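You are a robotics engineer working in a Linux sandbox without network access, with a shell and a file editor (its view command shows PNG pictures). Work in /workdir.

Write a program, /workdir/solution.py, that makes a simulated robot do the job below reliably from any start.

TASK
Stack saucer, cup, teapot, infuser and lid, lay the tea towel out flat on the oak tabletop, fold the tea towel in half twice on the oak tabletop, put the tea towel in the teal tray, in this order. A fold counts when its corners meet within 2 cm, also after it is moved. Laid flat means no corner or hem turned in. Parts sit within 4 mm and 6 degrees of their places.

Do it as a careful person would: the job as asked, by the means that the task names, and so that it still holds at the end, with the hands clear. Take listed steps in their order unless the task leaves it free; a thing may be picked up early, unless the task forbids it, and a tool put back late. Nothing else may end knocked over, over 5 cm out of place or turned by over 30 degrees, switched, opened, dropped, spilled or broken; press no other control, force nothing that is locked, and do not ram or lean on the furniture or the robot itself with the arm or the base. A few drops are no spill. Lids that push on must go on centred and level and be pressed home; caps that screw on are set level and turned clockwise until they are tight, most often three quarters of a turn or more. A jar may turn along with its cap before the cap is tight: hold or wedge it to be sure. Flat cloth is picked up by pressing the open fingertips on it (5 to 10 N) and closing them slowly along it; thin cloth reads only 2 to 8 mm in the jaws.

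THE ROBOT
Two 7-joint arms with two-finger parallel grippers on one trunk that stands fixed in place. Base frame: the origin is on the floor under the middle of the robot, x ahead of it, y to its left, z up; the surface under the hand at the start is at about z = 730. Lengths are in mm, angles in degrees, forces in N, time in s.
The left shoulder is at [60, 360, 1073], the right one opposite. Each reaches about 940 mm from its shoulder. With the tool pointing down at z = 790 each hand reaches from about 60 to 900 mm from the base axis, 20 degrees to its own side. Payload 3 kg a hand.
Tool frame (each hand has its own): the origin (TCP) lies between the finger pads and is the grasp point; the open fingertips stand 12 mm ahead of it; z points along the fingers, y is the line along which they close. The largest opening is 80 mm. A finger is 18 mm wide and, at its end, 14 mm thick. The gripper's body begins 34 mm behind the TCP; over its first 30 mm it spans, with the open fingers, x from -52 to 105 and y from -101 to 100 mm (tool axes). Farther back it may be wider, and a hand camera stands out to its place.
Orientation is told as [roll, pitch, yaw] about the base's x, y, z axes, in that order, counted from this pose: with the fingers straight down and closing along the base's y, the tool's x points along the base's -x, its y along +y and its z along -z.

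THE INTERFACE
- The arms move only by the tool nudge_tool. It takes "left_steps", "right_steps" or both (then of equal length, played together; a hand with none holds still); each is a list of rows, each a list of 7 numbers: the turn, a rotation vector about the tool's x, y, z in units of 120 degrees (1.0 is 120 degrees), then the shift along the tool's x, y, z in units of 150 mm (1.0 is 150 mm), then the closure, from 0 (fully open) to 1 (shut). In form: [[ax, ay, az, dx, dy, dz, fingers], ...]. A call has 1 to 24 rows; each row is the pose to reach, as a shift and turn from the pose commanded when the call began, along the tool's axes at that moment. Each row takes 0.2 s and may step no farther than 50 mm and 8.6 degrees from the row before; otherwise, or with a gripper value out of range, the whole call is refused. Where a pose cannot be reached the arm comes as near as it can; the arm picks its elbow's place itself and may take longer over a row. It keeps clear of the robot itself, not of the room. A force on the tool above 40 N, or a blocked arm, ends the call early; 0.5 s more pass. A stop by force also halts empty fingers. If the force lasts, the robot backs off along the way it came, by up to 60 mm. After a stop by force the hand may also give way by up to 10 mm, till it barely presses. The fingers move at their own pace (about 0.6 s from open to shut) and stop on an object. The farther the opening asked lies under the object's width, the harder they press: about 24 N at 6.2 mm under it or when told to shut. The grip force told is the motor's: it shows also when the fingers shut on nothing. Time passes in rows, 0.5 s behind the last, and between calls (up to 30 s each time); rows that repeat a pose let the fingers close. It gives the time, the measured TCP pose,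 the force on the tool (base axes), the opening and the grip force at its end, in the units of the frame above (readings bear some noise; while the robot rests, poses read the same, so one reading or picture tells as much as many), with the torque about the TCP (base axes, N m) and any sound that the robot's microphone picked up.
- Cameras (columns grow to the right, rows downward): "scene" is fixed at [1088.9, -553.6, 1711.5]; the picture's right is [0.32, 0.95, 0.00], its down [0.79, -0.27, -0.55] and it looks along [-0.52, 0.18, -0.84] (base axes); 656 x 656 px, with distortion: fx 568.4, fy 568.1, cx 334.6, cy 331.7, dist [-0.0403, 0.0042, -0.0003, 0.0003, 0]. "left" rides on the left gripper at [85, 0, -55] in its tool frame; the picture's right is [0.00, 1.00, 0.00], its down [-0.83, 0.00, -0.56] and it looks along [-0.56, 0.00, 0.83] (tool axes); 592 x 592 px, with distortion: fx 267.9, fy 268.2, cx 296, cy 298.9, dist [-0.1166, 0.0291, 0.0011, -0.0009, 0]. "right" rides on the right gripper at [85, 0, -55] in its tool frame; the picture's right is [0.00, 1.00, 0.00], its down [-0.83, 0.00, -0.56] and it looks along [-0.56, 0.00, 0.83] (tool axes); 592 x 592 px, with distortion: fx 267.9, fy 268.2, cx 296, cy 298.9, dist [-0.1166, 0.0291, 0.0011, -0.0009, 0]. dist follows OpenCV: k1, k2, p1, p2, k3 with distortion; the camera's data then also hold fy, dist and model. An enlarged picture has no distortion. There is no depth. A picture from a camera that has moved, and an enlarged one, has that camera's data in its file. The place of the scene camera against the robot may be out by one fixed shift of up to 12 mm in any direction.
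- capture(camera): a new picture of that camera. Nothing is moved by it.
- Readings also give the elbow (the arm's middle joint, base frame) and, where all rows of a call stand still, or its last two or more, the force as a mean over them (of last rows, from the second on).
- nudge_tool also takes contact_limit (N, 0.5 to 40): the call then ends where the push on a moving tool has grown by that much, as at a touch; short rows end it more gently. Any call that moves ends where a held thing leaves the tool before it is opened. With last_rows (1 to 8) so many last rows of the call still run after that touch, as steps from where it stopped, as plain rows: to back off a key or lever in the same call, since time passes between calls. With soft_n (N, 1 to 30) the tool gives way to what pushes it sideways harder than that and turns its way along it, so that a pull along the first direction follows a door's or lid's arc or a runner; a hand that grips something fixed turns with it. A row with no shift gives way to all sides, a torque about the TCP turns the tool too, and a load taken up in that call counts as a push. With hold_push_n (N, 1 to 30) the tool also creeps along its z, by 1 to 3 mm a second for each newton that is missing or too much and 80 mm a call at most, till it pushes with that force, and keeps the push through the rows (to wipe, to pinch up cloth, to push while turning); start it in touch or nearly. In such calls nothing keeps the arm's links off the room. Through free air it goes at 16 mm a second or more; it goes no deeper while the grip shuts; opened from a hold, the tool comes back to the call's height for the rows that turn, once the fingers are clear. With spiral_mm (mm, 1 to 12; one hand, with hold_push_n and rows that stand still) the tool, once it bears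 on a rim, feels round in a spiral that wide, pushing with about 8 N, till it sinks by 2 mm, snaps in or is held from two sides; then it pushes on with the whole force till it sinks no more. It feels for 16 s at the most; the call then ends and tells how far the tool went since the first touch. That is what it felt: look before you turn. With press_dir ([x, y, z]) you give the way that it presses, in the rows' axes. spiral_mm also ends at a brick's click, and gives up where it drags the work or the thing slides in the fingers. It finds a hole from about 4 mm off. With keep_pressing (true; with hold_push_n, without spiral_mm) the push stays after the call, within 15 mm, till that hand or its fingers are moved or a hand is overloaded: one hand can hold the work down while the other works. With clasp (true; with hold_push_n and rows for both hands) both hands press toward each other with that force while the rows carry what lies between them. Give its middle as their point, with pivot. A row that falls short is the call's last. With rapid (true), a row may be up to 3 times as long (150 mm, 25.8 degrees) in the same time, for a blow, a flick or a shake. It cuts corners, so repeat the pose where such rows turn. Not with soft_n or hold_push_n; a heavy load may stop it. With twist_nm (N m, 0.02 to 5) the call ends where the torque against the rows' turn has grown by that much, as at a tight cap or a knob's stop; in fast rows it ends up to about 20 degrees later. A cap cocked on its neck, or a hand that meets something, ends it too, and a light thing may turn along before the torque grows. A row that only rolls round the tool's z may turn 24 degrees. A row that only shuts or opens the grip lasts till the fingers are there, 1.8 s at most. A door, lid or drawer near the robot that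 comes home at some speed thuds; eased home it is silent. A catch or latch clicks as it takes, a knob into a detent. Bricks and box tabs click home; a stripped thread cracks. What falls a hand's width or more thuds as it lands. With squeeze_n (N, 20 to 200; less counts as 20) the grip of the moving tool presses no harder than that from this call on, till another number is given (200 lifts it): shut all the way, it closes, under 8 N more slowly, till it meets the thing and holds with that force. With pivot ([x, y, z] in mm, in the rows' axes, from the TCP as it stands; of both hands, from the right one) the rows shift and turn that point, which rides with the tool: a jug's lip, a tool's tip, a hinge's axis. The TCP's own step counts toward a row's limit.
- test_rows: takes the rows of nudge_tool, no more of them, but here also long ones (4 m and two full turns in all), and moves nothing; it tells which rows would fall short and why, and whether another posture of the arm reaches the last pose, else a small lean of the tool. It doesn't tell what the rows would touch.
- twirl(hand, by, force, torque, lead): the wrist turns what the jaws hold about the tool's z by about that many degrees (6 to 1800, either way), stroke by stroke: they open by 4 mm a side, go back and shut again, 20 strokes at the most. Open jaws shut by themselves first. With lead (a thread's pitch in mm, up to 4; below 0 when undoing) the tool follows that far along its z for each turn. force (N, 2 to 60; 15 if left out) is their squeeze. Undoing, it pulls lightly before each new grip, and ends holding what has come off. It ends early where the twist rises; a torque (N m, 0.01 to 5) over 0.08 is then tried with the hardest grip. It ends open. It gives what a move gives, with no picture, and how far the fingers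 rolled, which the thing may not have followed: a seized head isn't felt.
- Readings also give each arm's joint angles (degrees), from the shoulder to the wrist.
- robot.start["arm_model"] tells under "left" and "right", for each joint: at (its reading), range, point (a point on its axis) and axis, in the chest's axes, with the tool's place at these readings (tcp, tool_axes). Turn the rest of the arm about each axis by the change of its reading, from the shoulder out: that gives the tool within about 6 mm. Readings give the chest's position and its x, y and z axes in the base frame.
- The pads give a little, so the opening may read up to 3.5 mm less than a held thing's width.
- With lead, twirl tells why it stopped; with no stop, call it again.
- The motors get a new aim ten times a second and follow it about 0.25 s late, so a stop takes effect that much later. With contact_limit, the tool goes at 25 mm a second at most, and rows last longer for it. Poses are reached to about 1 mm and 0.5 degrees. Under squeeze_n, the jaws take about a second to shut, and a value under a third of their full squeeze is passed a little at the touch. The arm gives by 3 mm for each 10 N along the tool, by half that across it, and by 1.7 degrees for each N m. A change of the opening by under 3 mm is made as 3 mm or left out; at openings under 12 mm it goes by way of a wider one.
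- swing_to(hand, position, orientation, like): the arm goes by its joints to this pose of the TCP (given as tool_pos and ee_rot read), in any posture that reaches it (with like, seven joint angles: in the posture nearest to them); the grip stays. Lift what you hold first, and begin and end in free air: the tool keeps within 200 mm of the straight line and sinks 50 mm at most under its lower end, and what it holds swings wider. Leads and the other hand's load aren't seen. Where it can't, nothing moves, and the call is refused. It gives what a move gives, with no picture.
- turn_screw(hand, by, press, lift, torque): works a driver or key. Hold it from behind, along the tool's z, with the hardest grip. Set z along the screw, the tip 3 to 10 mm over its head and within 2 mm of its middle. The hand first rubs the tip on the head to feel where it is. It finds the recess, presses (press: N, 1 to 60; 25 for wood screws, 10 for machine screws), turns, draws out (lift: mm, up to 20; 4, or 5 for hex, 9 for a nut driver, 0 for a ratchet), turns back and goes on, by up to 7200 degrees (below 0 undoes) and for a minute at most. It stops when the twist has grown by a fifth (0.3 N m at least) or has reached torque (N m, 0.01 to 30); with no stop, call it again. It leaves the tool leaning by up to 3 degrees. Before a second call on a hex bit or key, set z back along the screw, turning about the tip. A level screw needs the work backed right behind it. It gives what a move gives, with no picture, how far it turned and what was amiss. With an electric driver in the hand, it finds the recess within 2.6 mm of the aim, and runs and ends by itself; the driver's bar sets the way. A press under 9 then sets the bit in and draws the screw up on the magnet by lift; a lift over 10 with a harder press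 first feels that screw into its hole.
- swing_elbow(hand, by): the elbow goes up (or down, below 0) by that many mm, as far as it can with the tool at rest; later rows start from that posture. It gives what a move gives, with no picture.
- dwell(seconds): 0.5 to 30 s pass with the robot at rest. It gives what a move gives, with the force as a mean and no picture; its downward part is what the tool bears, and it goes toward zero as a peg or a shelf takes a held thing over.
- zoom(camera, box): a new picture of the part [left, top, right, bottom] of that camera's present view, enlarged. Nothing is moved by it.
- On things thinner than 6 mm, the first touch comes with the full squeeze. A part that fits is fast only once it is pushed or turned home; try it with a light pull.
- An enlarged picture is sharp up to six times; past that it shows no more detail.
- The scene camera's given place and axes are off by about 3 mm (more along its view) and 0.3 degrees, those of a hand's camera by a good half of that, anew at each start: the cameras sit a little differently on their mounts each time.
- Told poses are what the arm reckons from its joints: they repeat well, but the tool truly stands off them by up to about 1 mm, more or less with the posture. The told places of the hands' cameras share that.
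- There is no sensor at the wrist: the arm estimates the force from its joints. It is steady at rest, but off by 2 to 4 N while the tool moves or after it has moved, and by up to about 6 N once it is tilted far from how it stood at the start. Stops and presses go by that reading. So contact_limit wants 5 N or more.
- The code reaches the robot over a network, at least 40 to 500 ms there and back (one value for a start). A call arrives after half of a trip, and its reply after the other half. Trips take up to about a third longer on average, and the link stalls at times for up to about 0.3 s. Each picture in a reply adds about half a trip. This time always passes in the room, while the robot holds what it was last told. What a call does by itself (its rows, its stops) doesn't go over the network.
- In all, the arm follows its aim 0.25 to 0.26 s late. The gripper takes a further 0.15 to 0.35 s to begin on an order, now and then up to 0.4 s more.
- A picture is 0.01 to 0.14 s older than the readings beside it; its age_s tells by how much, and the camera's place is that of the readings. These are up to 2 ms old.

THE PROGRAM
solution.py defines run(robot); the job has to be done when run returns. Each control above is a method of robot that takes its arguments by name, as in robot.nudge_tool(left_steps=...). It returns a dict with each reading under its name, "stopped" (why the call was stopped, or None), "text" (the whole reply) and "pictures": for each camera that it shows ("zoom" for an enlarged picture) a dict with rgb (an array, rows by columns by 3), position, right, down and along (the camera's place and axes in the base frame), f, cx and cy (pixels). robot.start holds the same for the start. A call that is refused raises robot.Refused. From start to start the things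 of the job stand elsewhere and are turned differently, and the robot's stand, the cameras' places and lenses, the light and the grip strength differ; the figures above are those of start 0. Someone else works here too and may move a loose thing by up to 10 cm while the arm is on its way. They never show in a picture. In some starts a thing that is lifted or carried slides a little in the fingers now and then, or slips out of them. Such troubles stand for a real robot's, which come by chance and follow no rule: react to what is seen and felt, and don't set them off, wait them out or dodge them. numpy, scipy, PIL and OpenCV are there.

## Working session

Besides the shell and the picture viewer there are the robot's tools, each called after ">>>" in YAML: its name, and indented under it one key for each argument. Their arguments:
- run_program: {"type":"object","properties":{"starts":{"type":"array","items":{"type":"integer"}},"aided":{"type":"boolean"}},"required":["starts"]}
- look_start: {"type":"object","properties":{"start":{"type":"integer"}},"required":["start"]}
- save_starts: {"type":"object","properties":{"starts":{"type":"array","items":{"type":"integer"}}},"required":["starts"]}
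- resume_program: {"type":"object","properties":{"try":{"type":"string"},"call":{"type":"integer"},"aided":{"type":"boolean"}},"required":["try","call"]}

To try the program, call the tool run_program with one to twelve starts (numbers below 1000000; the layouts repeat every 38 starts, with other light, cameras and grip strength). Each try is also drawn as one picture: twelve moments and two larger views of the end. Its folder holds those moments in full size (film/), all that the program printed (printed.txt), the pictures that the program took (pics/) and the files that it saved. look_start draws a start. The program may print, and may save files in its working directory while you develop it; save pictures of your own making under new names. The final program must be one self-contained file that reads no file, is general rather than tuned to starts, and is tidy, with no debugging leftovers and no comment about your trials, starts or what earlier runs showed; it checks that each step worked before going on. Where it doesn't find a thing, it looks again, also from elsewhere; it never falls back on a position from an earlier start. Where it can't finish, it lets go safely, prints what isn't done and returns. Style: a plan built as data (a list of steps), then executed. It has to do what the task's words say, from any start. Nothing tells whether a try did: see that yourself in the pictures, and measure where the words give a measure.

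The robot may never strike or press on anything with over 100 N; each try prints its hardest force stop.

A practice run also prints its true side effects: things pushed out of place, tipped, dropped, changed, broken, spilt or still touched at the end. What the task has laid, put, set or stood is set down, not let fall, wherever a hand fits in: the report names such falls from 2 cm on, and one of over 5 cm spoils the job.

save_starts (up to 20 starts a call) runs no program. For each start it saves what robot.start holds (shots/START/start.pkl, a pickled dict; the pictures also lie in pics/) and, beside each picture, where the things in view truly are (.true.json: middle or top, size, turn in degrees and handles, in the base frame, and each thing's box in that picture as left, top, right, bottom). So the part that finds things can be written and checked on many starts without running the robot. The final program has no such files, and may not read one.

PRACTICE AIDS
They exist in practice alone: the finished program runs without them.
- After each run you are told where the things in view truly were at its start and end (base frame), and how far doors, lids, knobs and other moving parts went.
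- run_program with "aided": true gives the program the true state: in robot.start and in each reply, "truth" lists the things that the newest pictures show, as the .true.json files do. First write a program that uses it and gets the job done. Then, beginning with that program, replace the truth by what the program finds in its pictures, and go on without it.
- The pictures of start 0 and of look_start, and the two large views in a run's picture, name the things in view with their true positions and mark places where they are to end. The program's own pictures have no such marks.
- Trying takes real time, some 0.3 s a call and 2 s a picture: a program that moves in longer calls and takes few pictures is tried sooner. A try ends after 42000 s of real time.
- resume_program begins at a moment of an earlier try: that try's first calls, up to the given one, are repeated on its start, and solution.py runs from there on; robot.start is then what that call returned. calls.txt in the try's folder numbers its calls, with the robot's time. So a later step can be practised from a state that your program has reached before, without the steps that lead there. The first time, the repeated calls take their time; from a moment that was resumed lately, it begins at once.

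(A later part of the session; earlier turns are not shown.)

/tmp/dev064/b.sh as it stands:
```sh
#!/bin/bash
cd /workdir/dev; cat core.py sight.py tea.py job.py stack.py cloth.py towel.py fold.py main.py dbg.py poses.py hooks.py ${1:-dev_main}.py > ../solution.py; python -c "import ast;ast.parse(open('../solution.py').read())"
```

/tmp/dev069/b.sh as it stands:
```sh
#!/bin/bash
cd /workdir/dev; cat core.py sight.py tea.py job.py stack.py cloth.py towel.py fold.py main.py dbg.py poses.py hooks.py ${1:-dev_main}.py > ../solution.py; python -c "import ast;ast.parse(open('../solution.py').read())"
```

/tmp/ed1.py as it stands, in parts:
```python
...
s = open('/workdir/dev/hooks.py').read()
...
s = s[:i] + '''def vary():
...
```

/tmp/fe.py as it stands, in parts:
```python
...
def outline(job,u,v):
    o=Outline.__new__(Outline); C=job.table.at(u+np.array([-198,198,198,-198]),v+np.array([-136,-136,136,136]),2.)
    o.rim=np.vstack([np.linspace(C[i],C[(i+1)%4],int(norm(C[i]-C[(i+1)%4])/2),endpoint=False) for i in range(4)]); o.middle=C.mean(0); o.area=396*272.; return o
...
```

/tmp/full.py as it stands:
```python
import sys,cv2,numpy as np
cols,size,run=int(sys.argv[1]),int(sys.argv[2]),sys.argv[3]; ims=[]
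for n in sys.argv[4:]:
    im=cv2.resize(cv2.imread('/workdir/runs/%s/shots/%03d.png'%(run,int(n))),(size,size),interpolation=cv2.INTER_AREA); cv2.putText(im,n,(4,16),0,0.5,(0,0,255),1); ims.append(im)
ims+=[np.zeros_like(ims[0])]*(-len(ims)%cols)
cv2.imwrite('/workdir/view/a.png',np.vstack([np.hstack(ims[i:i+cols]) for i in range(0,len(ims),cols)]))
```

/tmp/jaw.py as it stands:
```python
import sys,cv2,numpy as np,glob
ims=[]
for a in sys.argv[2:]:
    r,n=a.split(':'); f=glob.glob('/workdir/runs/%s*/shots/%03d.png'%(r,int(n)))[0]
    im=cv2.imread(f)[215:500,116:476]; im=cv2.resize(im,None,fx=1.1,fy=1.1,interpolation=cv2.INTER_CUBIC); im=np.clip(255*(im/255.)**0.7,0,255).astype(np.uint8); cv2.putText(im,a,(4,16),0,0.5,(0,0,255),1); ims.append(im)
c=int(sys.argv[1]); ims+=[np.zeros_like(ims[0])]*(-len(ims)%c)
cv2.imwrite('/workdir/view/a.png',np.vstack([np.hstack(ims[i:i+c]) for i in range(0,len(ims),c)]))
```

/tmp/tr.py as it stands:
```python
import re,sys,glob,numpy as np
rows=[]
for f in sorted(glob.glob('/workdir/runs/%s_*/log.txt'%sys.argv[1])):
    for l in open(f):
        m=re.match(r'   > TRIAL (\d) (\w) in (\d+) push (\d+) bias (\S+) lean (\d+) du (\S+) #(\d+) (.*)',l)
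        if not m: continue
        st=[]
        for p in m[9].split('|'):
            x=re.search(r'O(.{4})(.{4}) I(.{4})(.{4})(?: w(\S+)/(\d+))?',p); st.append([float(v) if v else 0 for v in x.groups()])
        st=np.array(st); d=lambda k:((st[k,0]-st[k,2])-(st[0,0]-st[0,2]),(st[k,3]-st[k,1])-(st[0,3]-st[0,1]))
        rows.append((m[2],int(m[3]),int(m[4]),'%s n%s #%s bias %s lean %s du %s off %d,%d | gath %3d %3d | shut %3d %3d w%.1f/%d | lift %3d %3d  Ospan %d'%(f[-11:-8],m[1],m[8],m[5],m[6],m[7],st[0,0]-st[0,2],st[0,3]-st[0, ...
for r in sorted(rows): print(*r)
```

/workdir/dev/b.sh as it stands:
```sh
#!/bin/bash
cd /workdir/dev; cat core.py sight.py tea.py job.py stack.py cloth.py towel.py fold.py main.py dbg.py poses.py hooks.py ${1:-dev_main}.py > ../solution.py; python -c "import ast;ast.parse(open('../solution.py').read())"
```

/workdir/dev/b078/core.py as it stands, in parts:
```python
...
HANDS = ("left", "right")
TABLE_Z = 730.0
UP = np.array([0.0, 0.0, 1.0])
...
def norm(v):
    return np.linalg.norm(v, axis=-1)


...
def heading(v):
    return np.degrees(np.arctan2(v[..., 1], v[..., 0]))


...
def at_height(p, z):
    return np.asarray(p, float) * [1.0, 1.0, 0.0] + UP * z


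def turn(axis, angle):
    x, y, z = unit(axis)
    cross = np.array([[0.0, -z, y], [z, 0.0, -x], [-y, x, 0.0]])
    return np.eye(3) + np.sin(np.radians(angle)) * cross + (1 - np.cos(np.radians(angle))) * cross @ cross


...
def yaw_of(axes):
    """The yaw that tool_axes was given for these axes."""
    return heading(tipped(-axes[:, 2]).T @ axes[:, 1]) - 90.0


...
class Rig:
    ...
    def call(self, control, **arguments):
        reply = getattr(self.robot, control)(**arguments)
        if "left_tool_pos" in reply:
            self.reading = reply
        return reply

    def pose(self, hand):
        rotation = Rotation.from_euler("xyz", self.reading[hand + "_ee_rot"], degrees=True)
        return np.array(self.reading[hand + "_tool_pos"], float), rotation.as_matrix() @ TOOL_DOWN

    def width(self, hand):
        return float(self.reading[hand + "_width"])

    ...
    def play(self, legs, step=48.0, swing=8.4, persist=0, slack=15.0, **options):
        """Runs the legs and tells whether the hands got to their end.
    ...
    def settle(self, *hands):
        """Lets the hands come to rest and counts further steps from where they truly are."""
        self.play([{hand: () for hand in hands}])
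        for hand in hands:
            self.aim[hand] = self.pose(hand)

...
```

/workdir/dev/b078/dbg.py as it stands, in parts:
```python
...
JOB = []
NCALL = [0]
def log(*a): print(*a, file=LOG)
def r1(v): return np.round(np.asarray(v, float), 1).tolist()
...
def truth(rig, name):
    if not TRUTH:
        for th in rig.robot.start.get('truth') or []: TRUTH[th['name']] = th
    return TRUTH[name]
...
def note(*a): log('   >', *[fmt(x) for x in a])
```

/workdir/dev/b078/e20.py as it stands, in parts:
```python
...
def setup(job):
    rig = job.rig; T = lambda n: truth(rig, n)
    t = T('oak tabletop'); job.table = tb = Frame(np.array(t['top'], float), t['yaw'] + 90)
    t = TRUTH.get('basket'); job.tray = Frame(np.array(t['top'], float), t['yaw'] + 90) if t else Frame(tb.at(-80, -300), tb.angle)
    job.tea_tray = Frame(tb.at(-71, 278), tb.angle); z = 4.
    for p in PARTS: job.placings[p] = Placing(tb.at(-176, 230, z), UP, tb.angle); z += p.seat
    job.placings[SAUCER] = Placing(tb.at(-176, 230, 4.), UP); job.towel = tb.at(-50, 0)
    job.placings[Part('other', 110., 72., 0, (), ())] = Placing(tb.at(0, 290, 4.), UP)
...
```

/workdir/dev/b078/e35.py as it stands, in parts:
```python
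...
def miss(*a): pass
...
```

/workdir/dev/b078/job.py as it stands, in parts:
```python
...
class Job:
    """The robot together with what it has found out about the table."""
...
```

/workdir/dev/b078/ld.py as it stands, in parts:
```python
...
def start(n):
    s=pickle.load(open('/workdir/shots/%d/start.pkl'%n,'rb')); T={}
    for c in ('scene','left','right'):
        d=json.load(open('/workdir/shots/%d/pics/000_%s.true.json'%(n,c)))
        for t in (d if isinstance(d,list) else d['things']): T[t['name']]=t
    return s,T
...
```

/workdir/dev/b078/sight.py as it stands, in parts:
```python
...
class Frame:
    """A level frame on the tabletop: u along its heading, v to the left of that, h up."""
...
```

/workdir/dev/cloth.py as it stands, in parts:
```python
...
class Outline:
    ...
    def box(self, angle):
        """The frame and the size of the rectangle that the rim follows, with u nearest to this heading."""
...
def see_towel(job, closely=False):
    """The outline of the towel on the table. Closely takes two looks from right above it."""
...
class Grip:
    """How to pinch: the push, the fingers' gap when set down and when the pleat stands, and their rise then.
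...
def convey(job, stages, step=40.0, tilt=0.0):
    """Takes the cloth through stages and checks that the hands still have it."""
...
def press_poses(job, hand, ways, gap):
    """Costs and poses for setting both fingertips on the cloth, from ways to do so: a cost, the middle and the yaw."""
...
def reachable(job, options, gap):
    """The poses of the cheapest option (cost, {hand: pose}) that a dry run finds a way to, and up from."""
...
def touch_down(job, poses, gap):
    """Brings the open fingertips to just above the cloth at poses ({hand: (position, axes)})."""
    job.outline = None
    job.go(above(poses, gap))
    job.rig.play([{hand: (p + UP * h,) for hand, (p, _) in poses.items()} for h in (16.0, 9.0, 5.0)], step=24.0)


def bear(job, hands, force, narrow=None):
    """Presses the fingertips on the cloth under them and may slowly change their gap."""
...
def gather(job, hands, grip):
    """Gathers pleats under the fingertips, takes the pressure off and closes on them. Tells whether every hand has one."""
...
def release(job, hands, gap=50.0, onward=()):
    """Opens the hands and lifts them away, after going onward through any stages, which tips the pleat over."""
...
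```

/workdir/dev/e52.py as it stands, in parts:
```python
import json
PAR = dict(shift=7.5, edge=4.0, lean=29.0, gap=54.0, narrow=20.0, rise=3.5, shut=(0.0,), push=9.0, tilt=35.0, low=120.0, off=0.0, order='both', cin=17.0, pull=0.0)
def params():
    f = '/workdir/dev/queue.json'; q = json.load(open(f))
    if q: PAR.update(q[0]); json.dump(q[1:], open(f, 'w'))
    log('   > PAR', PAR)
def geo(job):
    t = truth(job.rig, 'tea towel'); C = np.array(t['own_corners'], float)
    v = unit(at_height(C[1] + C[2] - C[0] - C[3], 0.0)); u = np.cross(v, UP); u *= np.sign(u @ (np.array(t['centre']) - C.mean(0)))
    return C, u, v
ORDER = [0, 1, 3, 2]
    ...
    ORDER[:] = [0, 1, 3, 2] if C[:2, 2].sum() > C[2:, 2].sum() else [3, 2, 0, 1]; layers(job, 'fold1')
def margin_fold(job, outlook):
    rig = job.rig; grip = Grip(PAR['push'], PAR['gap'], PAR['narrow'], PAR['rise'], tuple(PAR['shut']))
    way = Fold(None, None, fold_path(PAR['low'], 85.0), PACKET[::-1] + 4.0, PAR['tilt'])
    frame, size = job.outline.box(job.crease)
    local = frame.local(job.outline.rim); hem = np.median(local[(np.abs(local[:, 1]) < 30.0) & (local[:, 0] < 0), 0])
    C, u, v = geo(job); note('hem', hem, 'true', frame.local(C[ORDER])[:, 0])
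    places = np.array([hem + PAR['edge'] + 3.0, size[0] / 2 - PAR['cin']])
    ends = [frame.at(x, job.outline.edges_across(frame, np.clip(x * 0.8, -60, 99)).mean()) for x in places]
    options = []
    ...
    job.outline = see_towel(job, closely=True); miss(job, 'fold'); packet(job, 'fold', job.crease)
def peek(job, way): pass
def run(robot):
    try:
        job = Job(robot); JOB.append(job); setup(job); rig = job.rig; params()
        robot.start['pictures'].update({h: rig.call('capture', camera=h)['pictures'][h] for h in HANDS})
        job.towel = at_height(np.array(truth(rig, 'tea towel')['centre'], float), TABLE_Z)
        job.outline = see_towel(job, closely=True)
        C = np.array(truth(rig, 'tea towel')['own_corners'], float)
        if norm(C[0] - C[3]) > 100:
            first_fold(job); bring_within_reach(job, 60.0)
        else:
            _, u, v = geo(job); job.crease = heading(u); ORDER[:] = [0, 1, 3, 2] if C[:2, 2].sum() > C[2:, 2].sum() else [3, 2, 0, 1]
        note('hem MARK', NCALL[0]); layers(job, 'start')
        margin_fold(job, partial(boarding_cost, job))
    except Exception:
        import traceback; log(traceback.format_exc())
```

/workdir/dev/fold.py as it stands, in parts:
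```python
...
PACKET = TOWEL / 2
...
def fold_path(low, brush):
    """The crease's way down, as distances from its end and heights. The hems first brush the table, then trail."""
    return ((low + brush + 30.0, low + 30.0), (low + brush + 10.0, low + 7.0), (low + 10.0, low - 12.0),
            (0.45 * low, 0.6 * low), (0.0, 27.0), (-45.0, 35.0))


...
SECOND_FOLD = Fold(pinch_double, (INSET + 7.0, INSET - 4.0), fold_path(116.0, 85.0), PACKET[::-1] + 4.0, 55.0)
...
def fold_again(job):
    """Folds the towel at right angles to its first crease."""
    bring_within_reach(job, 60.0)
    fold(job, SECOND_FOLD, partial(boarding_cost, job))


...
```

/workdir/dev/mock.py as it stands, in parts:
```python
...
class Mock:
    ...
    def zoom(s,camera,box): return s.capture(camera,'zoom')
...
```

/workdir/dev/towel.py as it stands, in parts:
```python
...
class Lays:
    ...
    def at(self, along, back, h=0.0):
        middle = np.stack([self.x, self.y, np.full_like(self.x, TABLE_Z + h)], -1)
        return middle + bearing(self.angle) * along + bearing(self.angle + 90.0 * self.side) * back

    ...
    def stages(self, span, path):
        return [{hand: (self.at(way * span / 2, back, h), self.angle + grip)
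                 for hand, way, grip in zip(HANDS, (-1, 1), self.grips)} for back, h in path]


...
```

View /workdir/view/a.png

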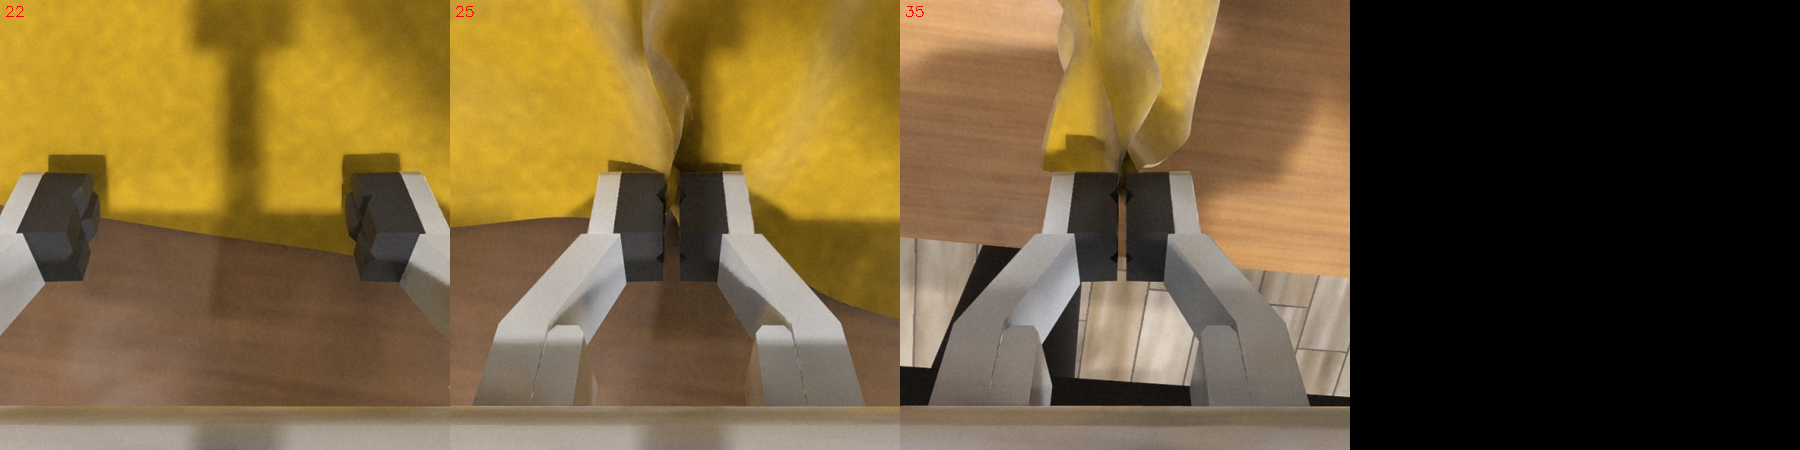

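```bash
cd /workdir; python /tmp/tr.py 086 | cut -c1-150; python -c "import mujoco" 2>&1 | tail -1; pip list 2>/dev/null | head -30
```

```text
a 15 9 649 n0 #157 bias 0.6 lean 0 du -1 off -1,4 | gath   0   6 | shut   2  13 w7.6/14 | lift   2  34  Ospan 114
a 15 9 652 n3 #232 bias -1.4 lean 0 du -2 off -3,7 | gath   0   1 | shut   1   6 w4.0/38 | lift   2  11  Ospan 123
a 24 5 661 n2 #295 bias -4.8 lean 0 du 1 off -6,1 | gath   0   3 | shut   2  13 w4.4/28 | lift   0  16  Ospan 121
a 24 9 658 n4 #348 bias -4.2 lean 0 du -6 off 6,-2 | gath   6   4 | shut   8   5 w8.6/18 | lift  14  12  Ospan 141
a 44 9 655 n1 #197 bias 2.0 lean 0 du -5 off 6,0 | gath   7   5 | shut  18  12 w3.0/26 | lift  16  18  Ospan 130
a 44 15 652 n1 #183 bias 4.2 lean 0 du 1 off -9,9 | gath   5   7 | shut  15  15 w3.3/38 | lift  14  19  Ospan 137
b 15 5 658 n2 #295 bias -4.7 lean 0 du 5 off -5,-3 | gath   2   0 | shut   2   0 w5.1/26 | lift   2   1  Ospan 145
b 15 5 658 n5 #374 bias -3.9 lean 0 du -11 off -6,9 | gath  11   9 | shut  11   9 w4.6/6 | lift  17  13  Ospan 135
b 15 9 655 n0 #171 bias -1.1 lean 0 du -1 off -1,3 | gath  13  16 | shut  13  16 w3.8/27 | lift  19  16  Ospan 151
b 15 15 652 n4 #257 bias 4.9 lean 0 du 1 off -1,2 | gath   1  10 | shut   1  10 w8.4/26 | lift   1  14  Ospan 176
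b 15 15 670 n0 #156 bias 1.7 lean 0 du 1 off 2,1 | gath   1   0 | shut   1   0 w5.1/16 | lift   1   0  Ospan 151
b 24 5 658 n1 #269 bias -2.2 lean 0 du 5 off -3,-1 | gath   0  -1 | shut   0  -1 w5.1/26 | lift  -1  -1  Ospan 142
b 24 9 655 n3 #248 bias -0.4 lean 0 du -7 off 8,-4 | gath   9   2 | shut   9   2 w12.5/25 | lift  27  25  Ospan 168
c 15 15 670 n4 #257 bias -4.0 lean 0 du -3 off 0,6 | gath   2   0 | shut   6   5 w4.3/23 | lift  10   3  Ospan 141
c 24 9 653 n0 #319 bias -0.6 lean 0 du 3 off 10,-4 | gath   8   1 | shut  15  21 w3.7/39 | lift  18  13  Ospan 126
c 24 9 655 n2 #224 bias 2.6 lean 0 du -5 off 19,-17 | gath   4   4 | shut   6   8 w9.5/26 | lift  11  13  Ospan 138
c 33 5 649 n2 #207 bias -2.3 lean 0 du -21 off 12,-7 | gath   8   5 | shut  15   8 w3.4/36 | lift  20  18  Ospan 125
c 44 5 667 n4 #274 bias -3.2 lean 0 du -12 off 6,-2 | gath   6   3 | shut   8   3 w11.3/32 | lift  44  30  Ospan 142
c 44 15 670 n2 #207 bias -2.6 lean 0 du -4 off -2,7 | gath   3   5 | shut   5   5 w8.6/25 | lift   6   7  Ospan 148
d 15 5 667 n1 #201 bias -1.6 lean 0 du -11 off 0,4 | gath   5  10 | shut   5  10 w3.6/10 | lift   7  13  Ospan 187
d 24 5 649 n1 #180 bias 4.1 lean 0 du -4 off -21,18 | gath  15  17 | shut  15  17 w2.3/37 | lift  37  49  Ospan 175
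d 24 5 661 n1 #268 bias 3.3 lean 0 du 1 off -1,-1 | gath  -1   6 | shut  -1   6 w3.0/27 | lift  -3   5  Ospan 192
d 24 15 661 n0 #244 bias 2.8 lean 0 du -1 off 4,-2 | gath   0   3 | shut   0   3 w6.2/13 | lift  -2   2  Ospan 202
d 24 15 667 n0 #178 bias 1.6 lean 0 du -0 off 4,-2 | gath  11  15 | shut  11  15 w2.4/34 | lift  31  29  Ospan 196
d 24 15 667 n3 #247 bias -3.9 lean 0 du -13 off 7,-1 | gath   1   2 | shut   1   1 w3.6/33 | lift   2   3  Ospan 187
d 24 15 670 n1 #181 bias -4.2 lean 0 du 2 off 0,-2 | gath   2   3 | shut   2   3 w3.5/5 | lift  21  13  Ospan 216
d 33 15 665 n1 #189 bias 1.9 lean 0 du -12 off -2,6 | gath   5   3 | shut   5   3 w3.3/18 | lift   6   7  Ospan 189
e 15 9 652 n0 #157 bias 1.1 lean 0 du 0 off 3,0 | gath   0  30 | shut   0  30 w4.8/5 | lift  -1  39  Ospan 149
e 15 9 652 n2 #206 bias -2.4 lean 0 du -0 off -7,11 | gath   1  10 | shut   1  10 w4.2/39 | lift   2  11  Ospan 175
e 15 9 653 n1 #342 bias -0.6 lean 0 du -2 off 10,-10 | gath   5   3 | shut   5   3 w12.2/38 | lift  24  19  Ospan 183
e 24 5 658 n0 #243 bias 0.1 lean 0 du 2 off 0,0 | gath   9  -1 | shut   9  -1 w4.1/25 | lift  10  -3  Ospan 149
e 24 5 667 n2 #224 bias 2.3 lean 0 du -10 off 3,0 | gath  14  10 | shut  14  10 w5.0/9 | lift  15  11  Ospan 140
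e 24 9 658 n3 #320 bias 2.3 lean 0 du 5 off -12,1 | gath   4   5 | shut   4   5 w13.2/25 | lift  20  28  Ospan 183
e 33 9 665 n2 #212 bias -1.5 lean 0 du -10 off 2,2 | gath   2   8 | shut   2   8 w3.3/45 | lift   3   7  Ospan 179
e 33 15 653 n2 #365 bias 2.9 lean 0 du -12 off 2,4 | gath   4  12 | shut   4  12 w3.6/39 | lift   4  15  Ospan 168
e 33 15 665 n0 #166 bias -4.2 lean 0 du -0 off 1,1 | gath  16  18 | shut  16  18 w2.7/8 | lift  33  35  Ospan 195
e 44 9 670 n3 #230 bias 2.7 lean 0 du -0 off -1,-3 | gath   3  14 | shut   3  14 w4.7/26 | lift   2  18  Ospan 164
e 44 15 652 n5 #281 bias -2.6 lean 0 du 0 off -2,6 | gath   0   8 | shut  -1   8 w4.4/4 | lift   9   9  Ospan 174
```

```bash
cd /workdir; python - <<'E'
src=open('/workdir/dev/e52.py').read()
head=src[:src.index('def margin_fold')]
open('/workdir/dev/e53.py','w').write(head+'''def peek(job, way): pass
def trial(job, n, gap, push, inset, lean, bias=0.0):
    rig = job.rig
    rig.call('capture', camera='scene'); C, u, v = geo(job); mid = at_height(C.mean(0), TABLE_Z)
    def state(what):
        L = (np.array(truth(rig, 'tea towel')['own_corners'], float)[ORDER] - mid)
        return '%s O%4d%4d I%4d%4d' % (what, *np.round(L @ v))
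    U = (C[ORDER] - mid) @ u; V = (C[ORDER] - mid) @ v
    if min(V[1] - V[0], V[3] - V[2]) < 258 or np.ptp(U) > 20 or max(abs(V[0] - V[2]), abs(V[1] - V[3])) > 9: note('TRIAL spoiled', state('pre'), U); return False
    point = mid + u * (max(U[:2].mean(), U[2:].mean()) + inset) + v * bias
    options = [(cost + 20.0 * (poses[hand][1][:, 0] @ u > 0) + 8.0 * abs(np.degrees(np.arcsin(poses[hand][1][:, 2] @ u)) - lean), poses) for hand in HANDS for cost, poses in press_poses(job, hand, [(0.0, point, heading(u))], gap)]
    poses = reachable(job, options, gap); (hand, (p0, axes)), = poses.items(); s = [state('pre')]
    w = lambda: ' w%.1f/%d' % (rig.width(hand), rig.reading[hand + '_finger_force'])
    touch_down(job, poses, gap); bear(job, [hand], push, 0.01); s.append(state('gath') + w())
    rig.gap[hand] = 0.0; rig.settle(hand); s.append(state('shut') + w())
    if rig.width(hand) > 2.9:
        rig.play([{hand: (p0 + UP * 45.0,), 'rows': 5}, {hand: (), 'rows': 2}], persist=2)
    s.append(state('lift') + w())
    rig.zoom(hand, rig.pose(hand)[0] + axes[:, 2] * 4.0 + axes[:, 0] * 10.0, 34.0)
    log('   > TRIAL', n, 'g', 'in %d push %d bias %.1f lean %d du %.0f' % (gap * 100 + inset, push, bias, np.degrees(np.arcsin(axes[:, 2] @ u)) + 0.01, U[:2].mean() - U[2:].mean()), '#%d' % NCALL[0], ' | '.join(s))
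    if rig.aim[hand][0][2] > p0[2] + 10: rig.play([{hand: (p0 + UP * 5.0,)}], step=15.0, persist=2)
    rig.play([{hand: (None, None, 12.0)}])
    bear(job, [hand], 9.0, gap + 24.0); release(job, [hand], gap + 24.0)
    return True
def run(robot):
    try:
        job = Job(robot); JOB.append(job); setup(job); rig = job.rig; params()
        robot.start['pictures'].update({h: rig.call('capture', camera=h)['pictures'][h] for h in HANDS})
        C = np.array(truth(rig, 'tea towel')['own_corners'], float)
        ORDER[:] = [0, 1, 3, 2] if C[:2, 2].sum() > C[2:, 2].sum() else [3, 2, 0, 1]
        for n, t in enumerate(PAR['trials']):
            if not trial(job, n, *t): break
    except Exception:
        import traceback; log(traceback.format_exc())
''')
E
bash dev/b.sh e53; echo '[{"trials":[[26,9,16,0],[26,15,16,0],[30,9,16,12],[22,9,16,12],[26,9,14,30],[34,9,16,0]]}]' > dev/queue.json
```

```text
(no output)
```

>>> resume_program:
  try: "088_start652"
  call: 153
  aided: true

```text
start 652: the program ran to its end; ended at 374 s after 75 calls; force stops 0; side effects: none; picture: runs/090_start652/film.png
truly, at the start (base frame, mm): blue-rimmed saucer middle [434.0, 172.0, 741.0], turned -89.0 degrees; wide teacup middle [569.0, 175.0, 759.0], turned 91.0 degrees; little teapot middle [655.0, 253.0, 770.0], turned -89.0 degrees; tea infuser middle [501.0, 297.0, 758.0], turned -89.0 degrees; teapot lid middle [414.0, 295.0, 748.0], turned -89.0 degrees; tea towel middle [521.0, -57.0, 752.0], its own corners [[472.0, -55.0, 740.0], [448.0, -132.0, 733.0], [526.0, -87.0, 789.0], [573.0, 68.0, 731.0]], 25% lying open; oak tabletop top [611.0, -50.0, 730.0], turned -90.0 degrees; basket top [524.0, -345.0, 734.0], turned -85.0 degrees; teal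 tray middle [524.0, -345.0, 747.0], turned -85.0 degrees; wooden tea tray middle [538.0, 223.0, 737.0], turned -89.0 degrees; cover board middle [790.0, -288.0, 607.0], turned -90.0 degrees
truly, at the end (base frame, mm): blue-rimmed saucer middle [434.0, 172.0, 741.0], turned -89.0 degrees; wide teacup middle [569.0, 175.0, 759.0], turned 91.0 degrees; little teapot middle [655.0, 253.0, 770.0], turned -89.0 degrees; tea infuser middle [501.0, 297.0, 758.0], turned -89.0 degrees; teapot lid middle [414.0, 295.0, 748.0], turned -89.0 degrees; tea towel middle [533.0, -70.0, 732.0], its own corners [[438.0, -202.0, 732.0], [439.0, 67.0, 731.0], [443.0, 69.0, 731.0], [439.0, -205.0, 731.0]], 51% lying open; oak tabletop top [611.0, -50.0, 730.0], turned -90.0 degrees; basket top [524.0, -345.0, 734.0], turned -85.0 degrees; teal tray middle [524.0, -345.0, 747.0], turned -85.0 degrees; wooden tea tray middle [538.0, 223.0, 737.0], turned -89.0 degrees
```

```bash
cd /workdir; grep -E "TRIAL|Trace|Error" runs/090*/log.txt | cut -c1-200; python /tmp/jaw.py 6 $(grep TRIAL runs/090*/log.txt | grep -o '#[0-9]*' | sed 's/#/090:/')
```

```text
   > TRIAL 0 g in 2616 push 9 bias 0.0 lean 0 du -3 #9 pre O-136 138 I-139 137 | gath O-129 133 I-131 133 w0.0/30 | shut O-129 133 I-131 133 w0.0/30 | lift O-129 133 I-131 133 w0.0/30
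   > TRIAL 1 g in 2616 push 15 bias 0.0 lean 0 du -3 #20 pre O-136 136 I-138 137 | gath O-129 132 I-131 132 w0.0/30 | shut O-129 132 I-131 132 w0.0/30 | lift O-129 132 I-131 132 w0.0/30
   > TRIAL 2 g in 3016 push 9 bias 0.0 lean 12 du -3 #34 pre O-135 136 I-138 136 | gath O-133 130 I-135 131 w0.0/29 | shut O-133 130 I-135 131 w0.0/30 | lift O-133 130 I-135 131 w0.0/30
   > TRIAL 3 g in 2216 push 9 bias 0.0 lean 12 du -3 #45 pre O-136 136 I-138 137 | gath O-131 132 I-134 133 w0.0/30 | shut O-131 132 I-134 133 w0.0/30 | lift O-131 132 I-134 133 w0.0/30
   > TRIAL 4 g in 2614 push 9 bias 0.0 lean 30 du -3 #57 pre O-136 136 I-138 137 | gath O-130 133 I-133 135 w0.0/30 | shut O-130 133 I-133 135 w0.0/30 | lift O-130 133 I-133 135 w0.0/30
   > TRIAL 5 g in 3416 push 9 bias 0.0 lean 0 du -3 #71 pre O-135 137 I-138 137 | gath O-115 117 I-119 121 w0.0/30 | shut O-115 117 I-119 121 w0.0/30 | lift O-115 117 I-119 121 w0.0/30
```

View /workdir/view/a.png

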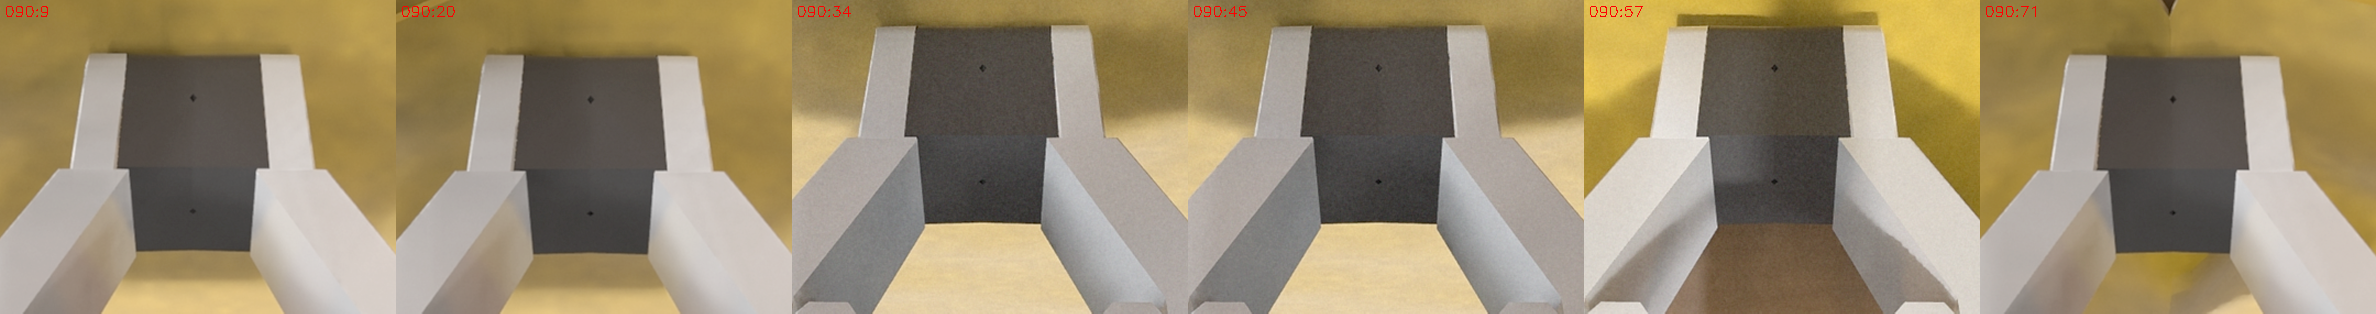

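```bash
cd /workdir; python - <<'E'
src=open('/workdir/dev/e52.py').read()
head=src[:src.index('def margin_fold')]
head=head.replace("PAR = dict(shift=7.5,","PAR = dict(at=0.0, sgap=50.0, inside=12.0, roll=4.0, snarrow=18.0, srise=2.6, spush=9.0, stilt=0.0, shake=0, shift=0.0,")
open('/workdir/dev/e54.py','w').write(head+'''def peek(job, way): pass
def pinch_pressed(job, poses):
    touch_down(job, poses, 72.0); bear(job, poses, 9.0, 0.01); job.rig.gap.update(left=0.0, right=0.0); job.rig.settle(*HANDS)
def report(job, what, t):
    """t: toward the hems."""
    C = np.array(truth(job.rig, 'tea towel')['own_corners'], float); s = np.cross(t, UP); s *= np.sign(s @ (C.mean(0) - np.array(truth(job.rig, 'tea towel')['centre'])))
    L = (C - C.mean(0))[[0, 3, 2, 1]]
    log('   > PACKET', what, 'c0321 out', r1(L @ s), 'hemward', r1(L @ t), 'z', r1(C[[0, 3, 2, 1], 2] - 730), 'spread', int(max(norm(a - b) for a in C for b in C)), 'w', [job.rig.width(h) for h in HANDS])
def rehang(job):
    rig = job.rig; C = np.array(truth(rig, 'tea towel')['own_corners'], float).mean(0)
    frame, size = max((job.outline.box(job.table.angle + a) for a in (0.0, 90.0)), key=lambda x: x[1][0])
    if frame.local(C)[0] > 0: frame = Frame(frame.centre, frame.angle + 180.0)
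    side = np.sign(frame.local(C)[1]); report(job, 'before', -frame.u)
    local = frame.local(job.outline.rim); end = local[local[:, 0] > size[0] / 2 - 30.0]; mid = np.mean([end[:, 1].min(), end[:, 1].max()]) + side * PAR['at']
    edge = np.median(end[np.abs(end[:, 1] - mid) < 14.0, 0]); point = frame.at(edge - PAR['inside'], mid)
    grip = Grip(PAR['spush'], PAR['sgap'], PAR['snarrow'], PAR['srise'], (5.3, 2.0), 3.4, 9.5)
    poses = reachable(job, [x for hand in HANDS for x in press_poses(job, hand, [(0.0, point, frame.angle + 90.0)], grip.gap)], grip.gap)
    (hand, (p, axes)), = poses.items(); axes = turn(np.cross(UP, frame.u), PAR['roll']) @ axes; poses = {hand: (p + UP * 4.0, axes)}
    look = lambda: rig.zoom(hand, rig.pose(hand)[0] + rig.pose(hand)[1][:, 2] * 8.0, 60.0)
    touch_down(job, poses, grip.gap); look()
    if grip.narrow: gather(job, [hand], grip)
    else: bear(job, [hand], grip.push, 0.01); rig.gap[hand] = 0.0; rig.settle(hand)
    look(); report(job, 'shut', -frame.u)
    yaw = yaw_of(axes); base = at_height(point, TABLE_Z) + frame.u * 20.0
    path = fold_path(190.0, 55.0); stages = [{hand: (base - frame.u * back + UP * h, yaw)} for back, h in path]
    convey(job, [{hand: (base - frame.u * 100.0 + UP * 170.0, yaw)}, {hand: (stages[0][hand][0] + UP * 30.0 + frame.u * 60.0, yaw)}], 28.0); rig.play([{hand: (), 'rows': 4}]); miss(job, 'hang'); report(job, 'hang', -frame.u)
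    if PAR['shake']:
        q = rig.aim[hand][0]; rig.play([{hand: (q + UP * 25.0 * (i % 2),)} for i in range(1, 7)] + [{hand: (), 'rows': 4}], persist=2); report(job, 'shaken', -frame.u)
    convey(job, stages[:-1], 28.0); report(job, 'down', -frame.u)
    release(job, [hand], 24.0, stages[-1:]); job.towel = base - frame.u * 80.0
    job.outline = see_towel(job, closely=True); miss(job, 'end'); report(job, 'end', -frame.u)
def run(robot):
    global SECOND_FOLD
    try:
        job = Job(robot); JOB.append(job); setup(job); rig = job.rig; params()
        robot.start['pictures'].update({h: rig.call('capture', camera=h)['pictures'][h] for h in HANDS})
        job.towel = at_height(np.array(truth(rig, 'tea towel')['centre'], float), TABLE_Z)
        job.outline = see_towel(job, closely=True)
        C = np.array(truth(rig, 'tea towel')['own_corners'], float)
        if norm(C[0] - C[1]) > 200:
            job.crease = heading(geo(job)[1]); SECOND_FOLD = replace(SECOND_FOLD, pinching=pinch_pressed, insets=(22.0, 19.0), path=fold_path(112.0, 85.0), tilt=35.0)
            with suppress(Failed): fold_again(job)
            note('hem MARK', NCALL[0])
        rehang(job)
    except Exception:
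        import traceback; log(traceback.format_exc())
''')
E
bash dev/b.sh e54; echo '[]' > dev/queue.json
```

```text
(no output)
```

>>> resume_program:
  try: "088_start652"
  call: 153
  aided: true

```text
start 652: the program ran to its end; ended at 366 s after 64 calls; force stops 0; side effects: none; picture: runs/091_start652/film.png
truly, at the start (base frame, mm): blue-rimmed saucer middle [434.0, 172.0, 741.0], turned -89.0 degrees; wide teacup middle [569.0, 175.0, 759.0], turned 91.0 degrees; little teapot middle [655.0, 253.0, 770.0], turned -89.0 degrees; tea infuser middle [501.0, 297.0, 758.0], turned -89.0 degrees; teapot lid middle [414.0, 295.0, 748.0], turned -89.0 degrees; tea towel middle [521.0, -57.0, 752.0], its own corners [[472.0, -55.0, 740.0], [448.0, -132.0, 733.0], [526.0, -87.0, 789.0], [573.0, 68.0, 731.0]], 25% lying open; oak tabletop top [611.0, -50.0, 730.0], turned -90.0 degrees; basket top [524.0, -345.0, 734.0], turned -85.0 degrees; teal tray middle [524.0, -345.0, 747.0], turned -85.0 degrees; wooden tea tray middle [538.0, 223.0, 737.0], turned -89.0 degrees; cover board middle [790.0, -288.0, 607.0], turned -90.0 degrees
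truly, at the end (base frame, mm): blue-rimmed saucer middle [434.0, 172.0, 741.0], turned -89.0 degrees; wide teacup middle [569.0, 175.0, 759.0], turned 91.0 degrees; little teapot middle [655.0, 253.0, 770.0], turned -89.0 degrees; tea infuser middle [501.0, 297.0, 758.0], turned -89.0 degrees; teapot lid middle [414.0, 295.0, 748.0], turned -89.0 degrees; tea towel middle [678.0, -71.0, 735.0], its own corners [[623.0, -164.0, 731.0], [629.0, -173.0, 737.0], [619.0, -171.0, 736.0], [614.0, -164.0, 733.0]], 25% lying open; oak tabletop top [611.0, -50.0, 730.0], turned -90.0 degrees; basket top [524.0, -345.0, 734.0], turned -85.0 degrees
truly, parts that move: coffee mill drawer slides from 0 (shut) to 70 (open) mm: -0 at the start, -0 to -0 on the way, -0 at the end
```

```bash
cd /workdir; cat > /tmp/z.sh <<'E'
#!/bin/bash
cd /workdir; d=$(basename runs/$1_*); grep -E "> (PACKET|LAYERS|hem|reach|tilt)|Trace|Error|Failed|Stuck" runs/$d/log.txt | cut -c1-200; python /tmp/full.py ${3:-4} ${2:-450} $d $(grep -E "zoom " runs/$d/log.txt | awk '{print substr($1,2)}' | tail -${4:-8} | tr '\n' ' ')
E
/tmp/z.sh 091
```

```text
   > reach 1 40.04 ((l [10.2, -22.0] -180.52 12.00) (r [-146.9, -20.6] -0.52 6.00))
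   > reach 0 32.40 ((l [12.2, -21.9] -180.41 12.00) (r [-145.9, -20.8] -0.41 0.08))
   > tilt 35.00
   > hem MARK 44
   > PACKET before c0321 out [-4.1, -0.0, 8.0, -3.8] hemward [-2.2, -0.5, -1.0, 3.7] z [1.0, 3.0, 4.0, 6.0] spread 12 w [79.9, 80.1]
   > reach 0 0.25 ((r [60.6, 29.3] 3.56 0.08))
   > PACKET shut c0321 out [-3.9, 0.2, 7.2, -3.5] hemward [-1.5, -0.8, -1.2, 3.5] z [1.0, 3.0, 4.0, 6.0] spread 11 w [79.9, 8.6]
   > PACKET hang c0321 out [-6.1, 3.0, 6.5, -3.4] hemward [-5.4, -3.9, 3.9, 5.5] z [67.0, 70.0, 70.0, 72.0] spread 15 w [79.9, 8.6]
   > PACKET down c0321 out [-2.0, 7.0, 2.5, -7.5] hemward [-4.4, -3.9, 3.4, 5.0] z [1.0, 3.0, 6.0, 6.0] spread 17 w [79.9, 8.6]
   > PACKET end c0321 out [-2.0, 7.0, 2.4, -7.4] hemward [-3.9, -4.4, 2.9, 5.5] z [1.0, 3.0, 6.0, 7.0] spread 17 w [79.9, 80.1]
```

View /workdir/view/a.png

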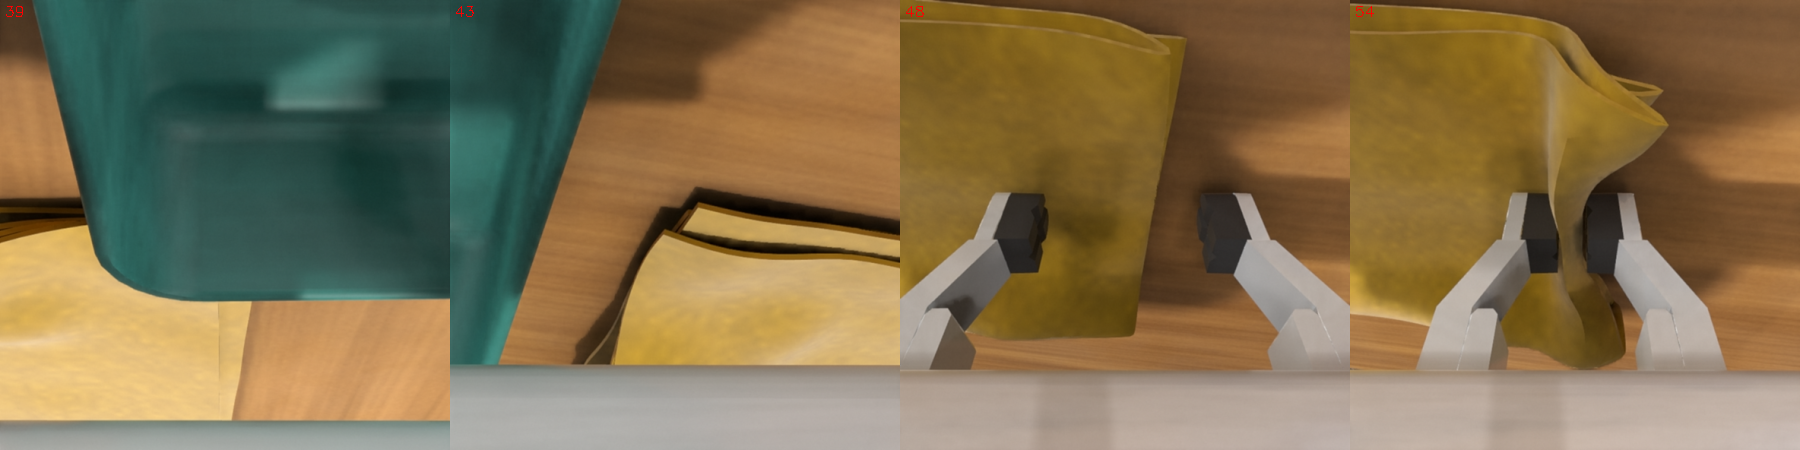

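```bash
cd /workdir; sed -i 's/^def peek(job, way): pass/def peek(job, way): pass\ndef study(job): pass/' dev/e54.py; bash dev/b.sh e54; for r in 081 082 083 084 085; do awk -v r=$r '/^#/{n=substr($1,2)} /MISS fold/{print r, n+296, $0; exit}' runs/${r}_*/log.txt | cut -c1-150; wc -l < runs/${r}_start620/calls.txt; done; echo '[{"shake":1}]' > dev/queue.json
```

```text
081 336    > MISS fold [[25,-6,1],[3,-1,3],[-24,8,1],[-4,-1,1]] f1 [29,28] max 51 top 34 w [] t 580.5
346
082 338    > MISS fold [[19,-9,1],[6,3,5],[-18,7,1],[-6,-2,1]] f1 [26,25] max 40 top 45 w [] t 561.7
338
324
084 339    > MISS fold [[64,-71,1],[8,-34,1],[-55,70,1],[-16,35,4]] f1 [133,122] max 184 top 37 w [] t 559.1
339
357
```

>>> resume_program:
  try: "082_start620"
  call: 337
  aided: true

```text
start 620: the program ran to its end; ended at 611 s after 32 calls; force stops 0; side effects: none; picture: runs/092_start620/film.png
truly, at the start (base frame, mm): blue-rimmed saucer middle [392.0, 152.0, 741.0], turned -45.0 degrees; wide teacup middle [488.0, 248.0, 759.0], turned 135.0 degrees; little teapot middle [496.0, 364.0, 770.0], turned -45.0 degrees; tea infuser middle [355.0, 288.0, 758.0], turned -45.0 degrees; teapot lid middle [293.0, 227.0, 748.0], turned -45.0 degrees; tea towel middle [610.0, 62.0, 748.0], its own corners [[541.0, 33.0, 731.0], [546.0, -38.0, 731.0], [641.0, -14.0, 759.0], [624.0, 179.0, 752.0]], 24% lying open; oak tabletop top [680.0, 114.0, 730.0], turned -45.0 degrees; basket top [817.0, -166.0, 734.0], turned -47.0 degrees; wooden tea tray middle [433.0, 260.0, 737.0], turned -45.0 degrees; teal tray middle [817.0, -166.0, 747.0], turned -47.0 degrees; coffee mill drawer middle [811.0, 589.0, 944.0], slid to -0.0 (shut 0.0, open 70.0); coffee mill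 middle [792.0, 608.0, 982.0], turned 45.0 degrees
truly, at the end (base frame, mm): blue-rimmed saucer middle [392.0, 152.0, 741.0], turned -45.0 degrees; wide teacup middle [383.0, 141.0, 764.0], turned -135.0 degrees; little teapot middle [392.0, 150.0, 817.0], turned 47.0 degrees; tea infuser middle [390.0, 151.0, 837.0], turned -46.0 degrees; teapot lid middle [390.0, 151.0, 869.0], turned -93.0 degrees; tea towel middle [638.0, 33.0, 743.0], its own corners [[728.0, -4.0, 731.0], [621.0, -64.0, 732.0], [594.0, -79.0, 731.0], [668.0, -24.0, 733.0]], 29% lying open; oak tabletop top [680.0, 114.0, 730.0], turned -45.0 degrees; basket top [817.0, -166.0, 734.0], turned -47.0 degrees
truly, parts that move: coffee mill drawer slides from 0 (shut) to 70 (open) mm: -0 at the start, -0 to -0 on the way, -0 at the end; pepper mill crank turns from 0 (shut) to 360 (open) degrees: 0 at the start, 0 to 0 on the way, 0 at the end
```

```bash
cd /workdir; /tmp/z.sh 092
```

```text
   > PACKET before c0321 out [-18.9, 6.4, 18.3, -5.7] hemward [9.1, 1.7, -7.7, -3.1] z [1.0, 1.0, 1.0, 5.0] spread 40 w [80.0, 79.8]
   > reach 0 0.63 ((l [-105.8, 54.8] 0.92 0.08))
   > PACKET shut c0321 out [-20.3, 7.1, 18.2, -5.0] hemward [13.1, 0.6, -9.5, -4.2] z [1.0, 1.0, 1.0, 5.0] spread 44 w [5.0, 79.8]
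   > PACKET hang c0321 out [-46.2, -19.1, 42.8, 22.5] hemward [29.7, 1.7, -23.3, -8.1] z [1.0, 1.0, 71.0, 72.0] spread 125 w [5.0, 79.8]
   > PACKET shaken c0321 out [-65.7, -15.0, 50.5, 30.3] hemward [12.5, 1.8, -15.5, 1.1] z [1.0, 1.0, 71.0, 72.0] spread 138 w [5.0, 79.8]
   > PACKET down c0321 out [-80.0, -23.9, 66.4, 37.5] hemward [27.3, -1.9, -17.5, -7.8] z [1.0, 3.0, 1.0, 2.0] spread 153 w [5.0, 79.8]
   > PACKET end c0321 out [-80.2, -24.1, 66.9, 37.4] hemward [27.1, -2.1, -17.0, -8.0] z [1.0, 3.0, 1.0, 2.0] spread 153 w [80.0, 79.8]
```

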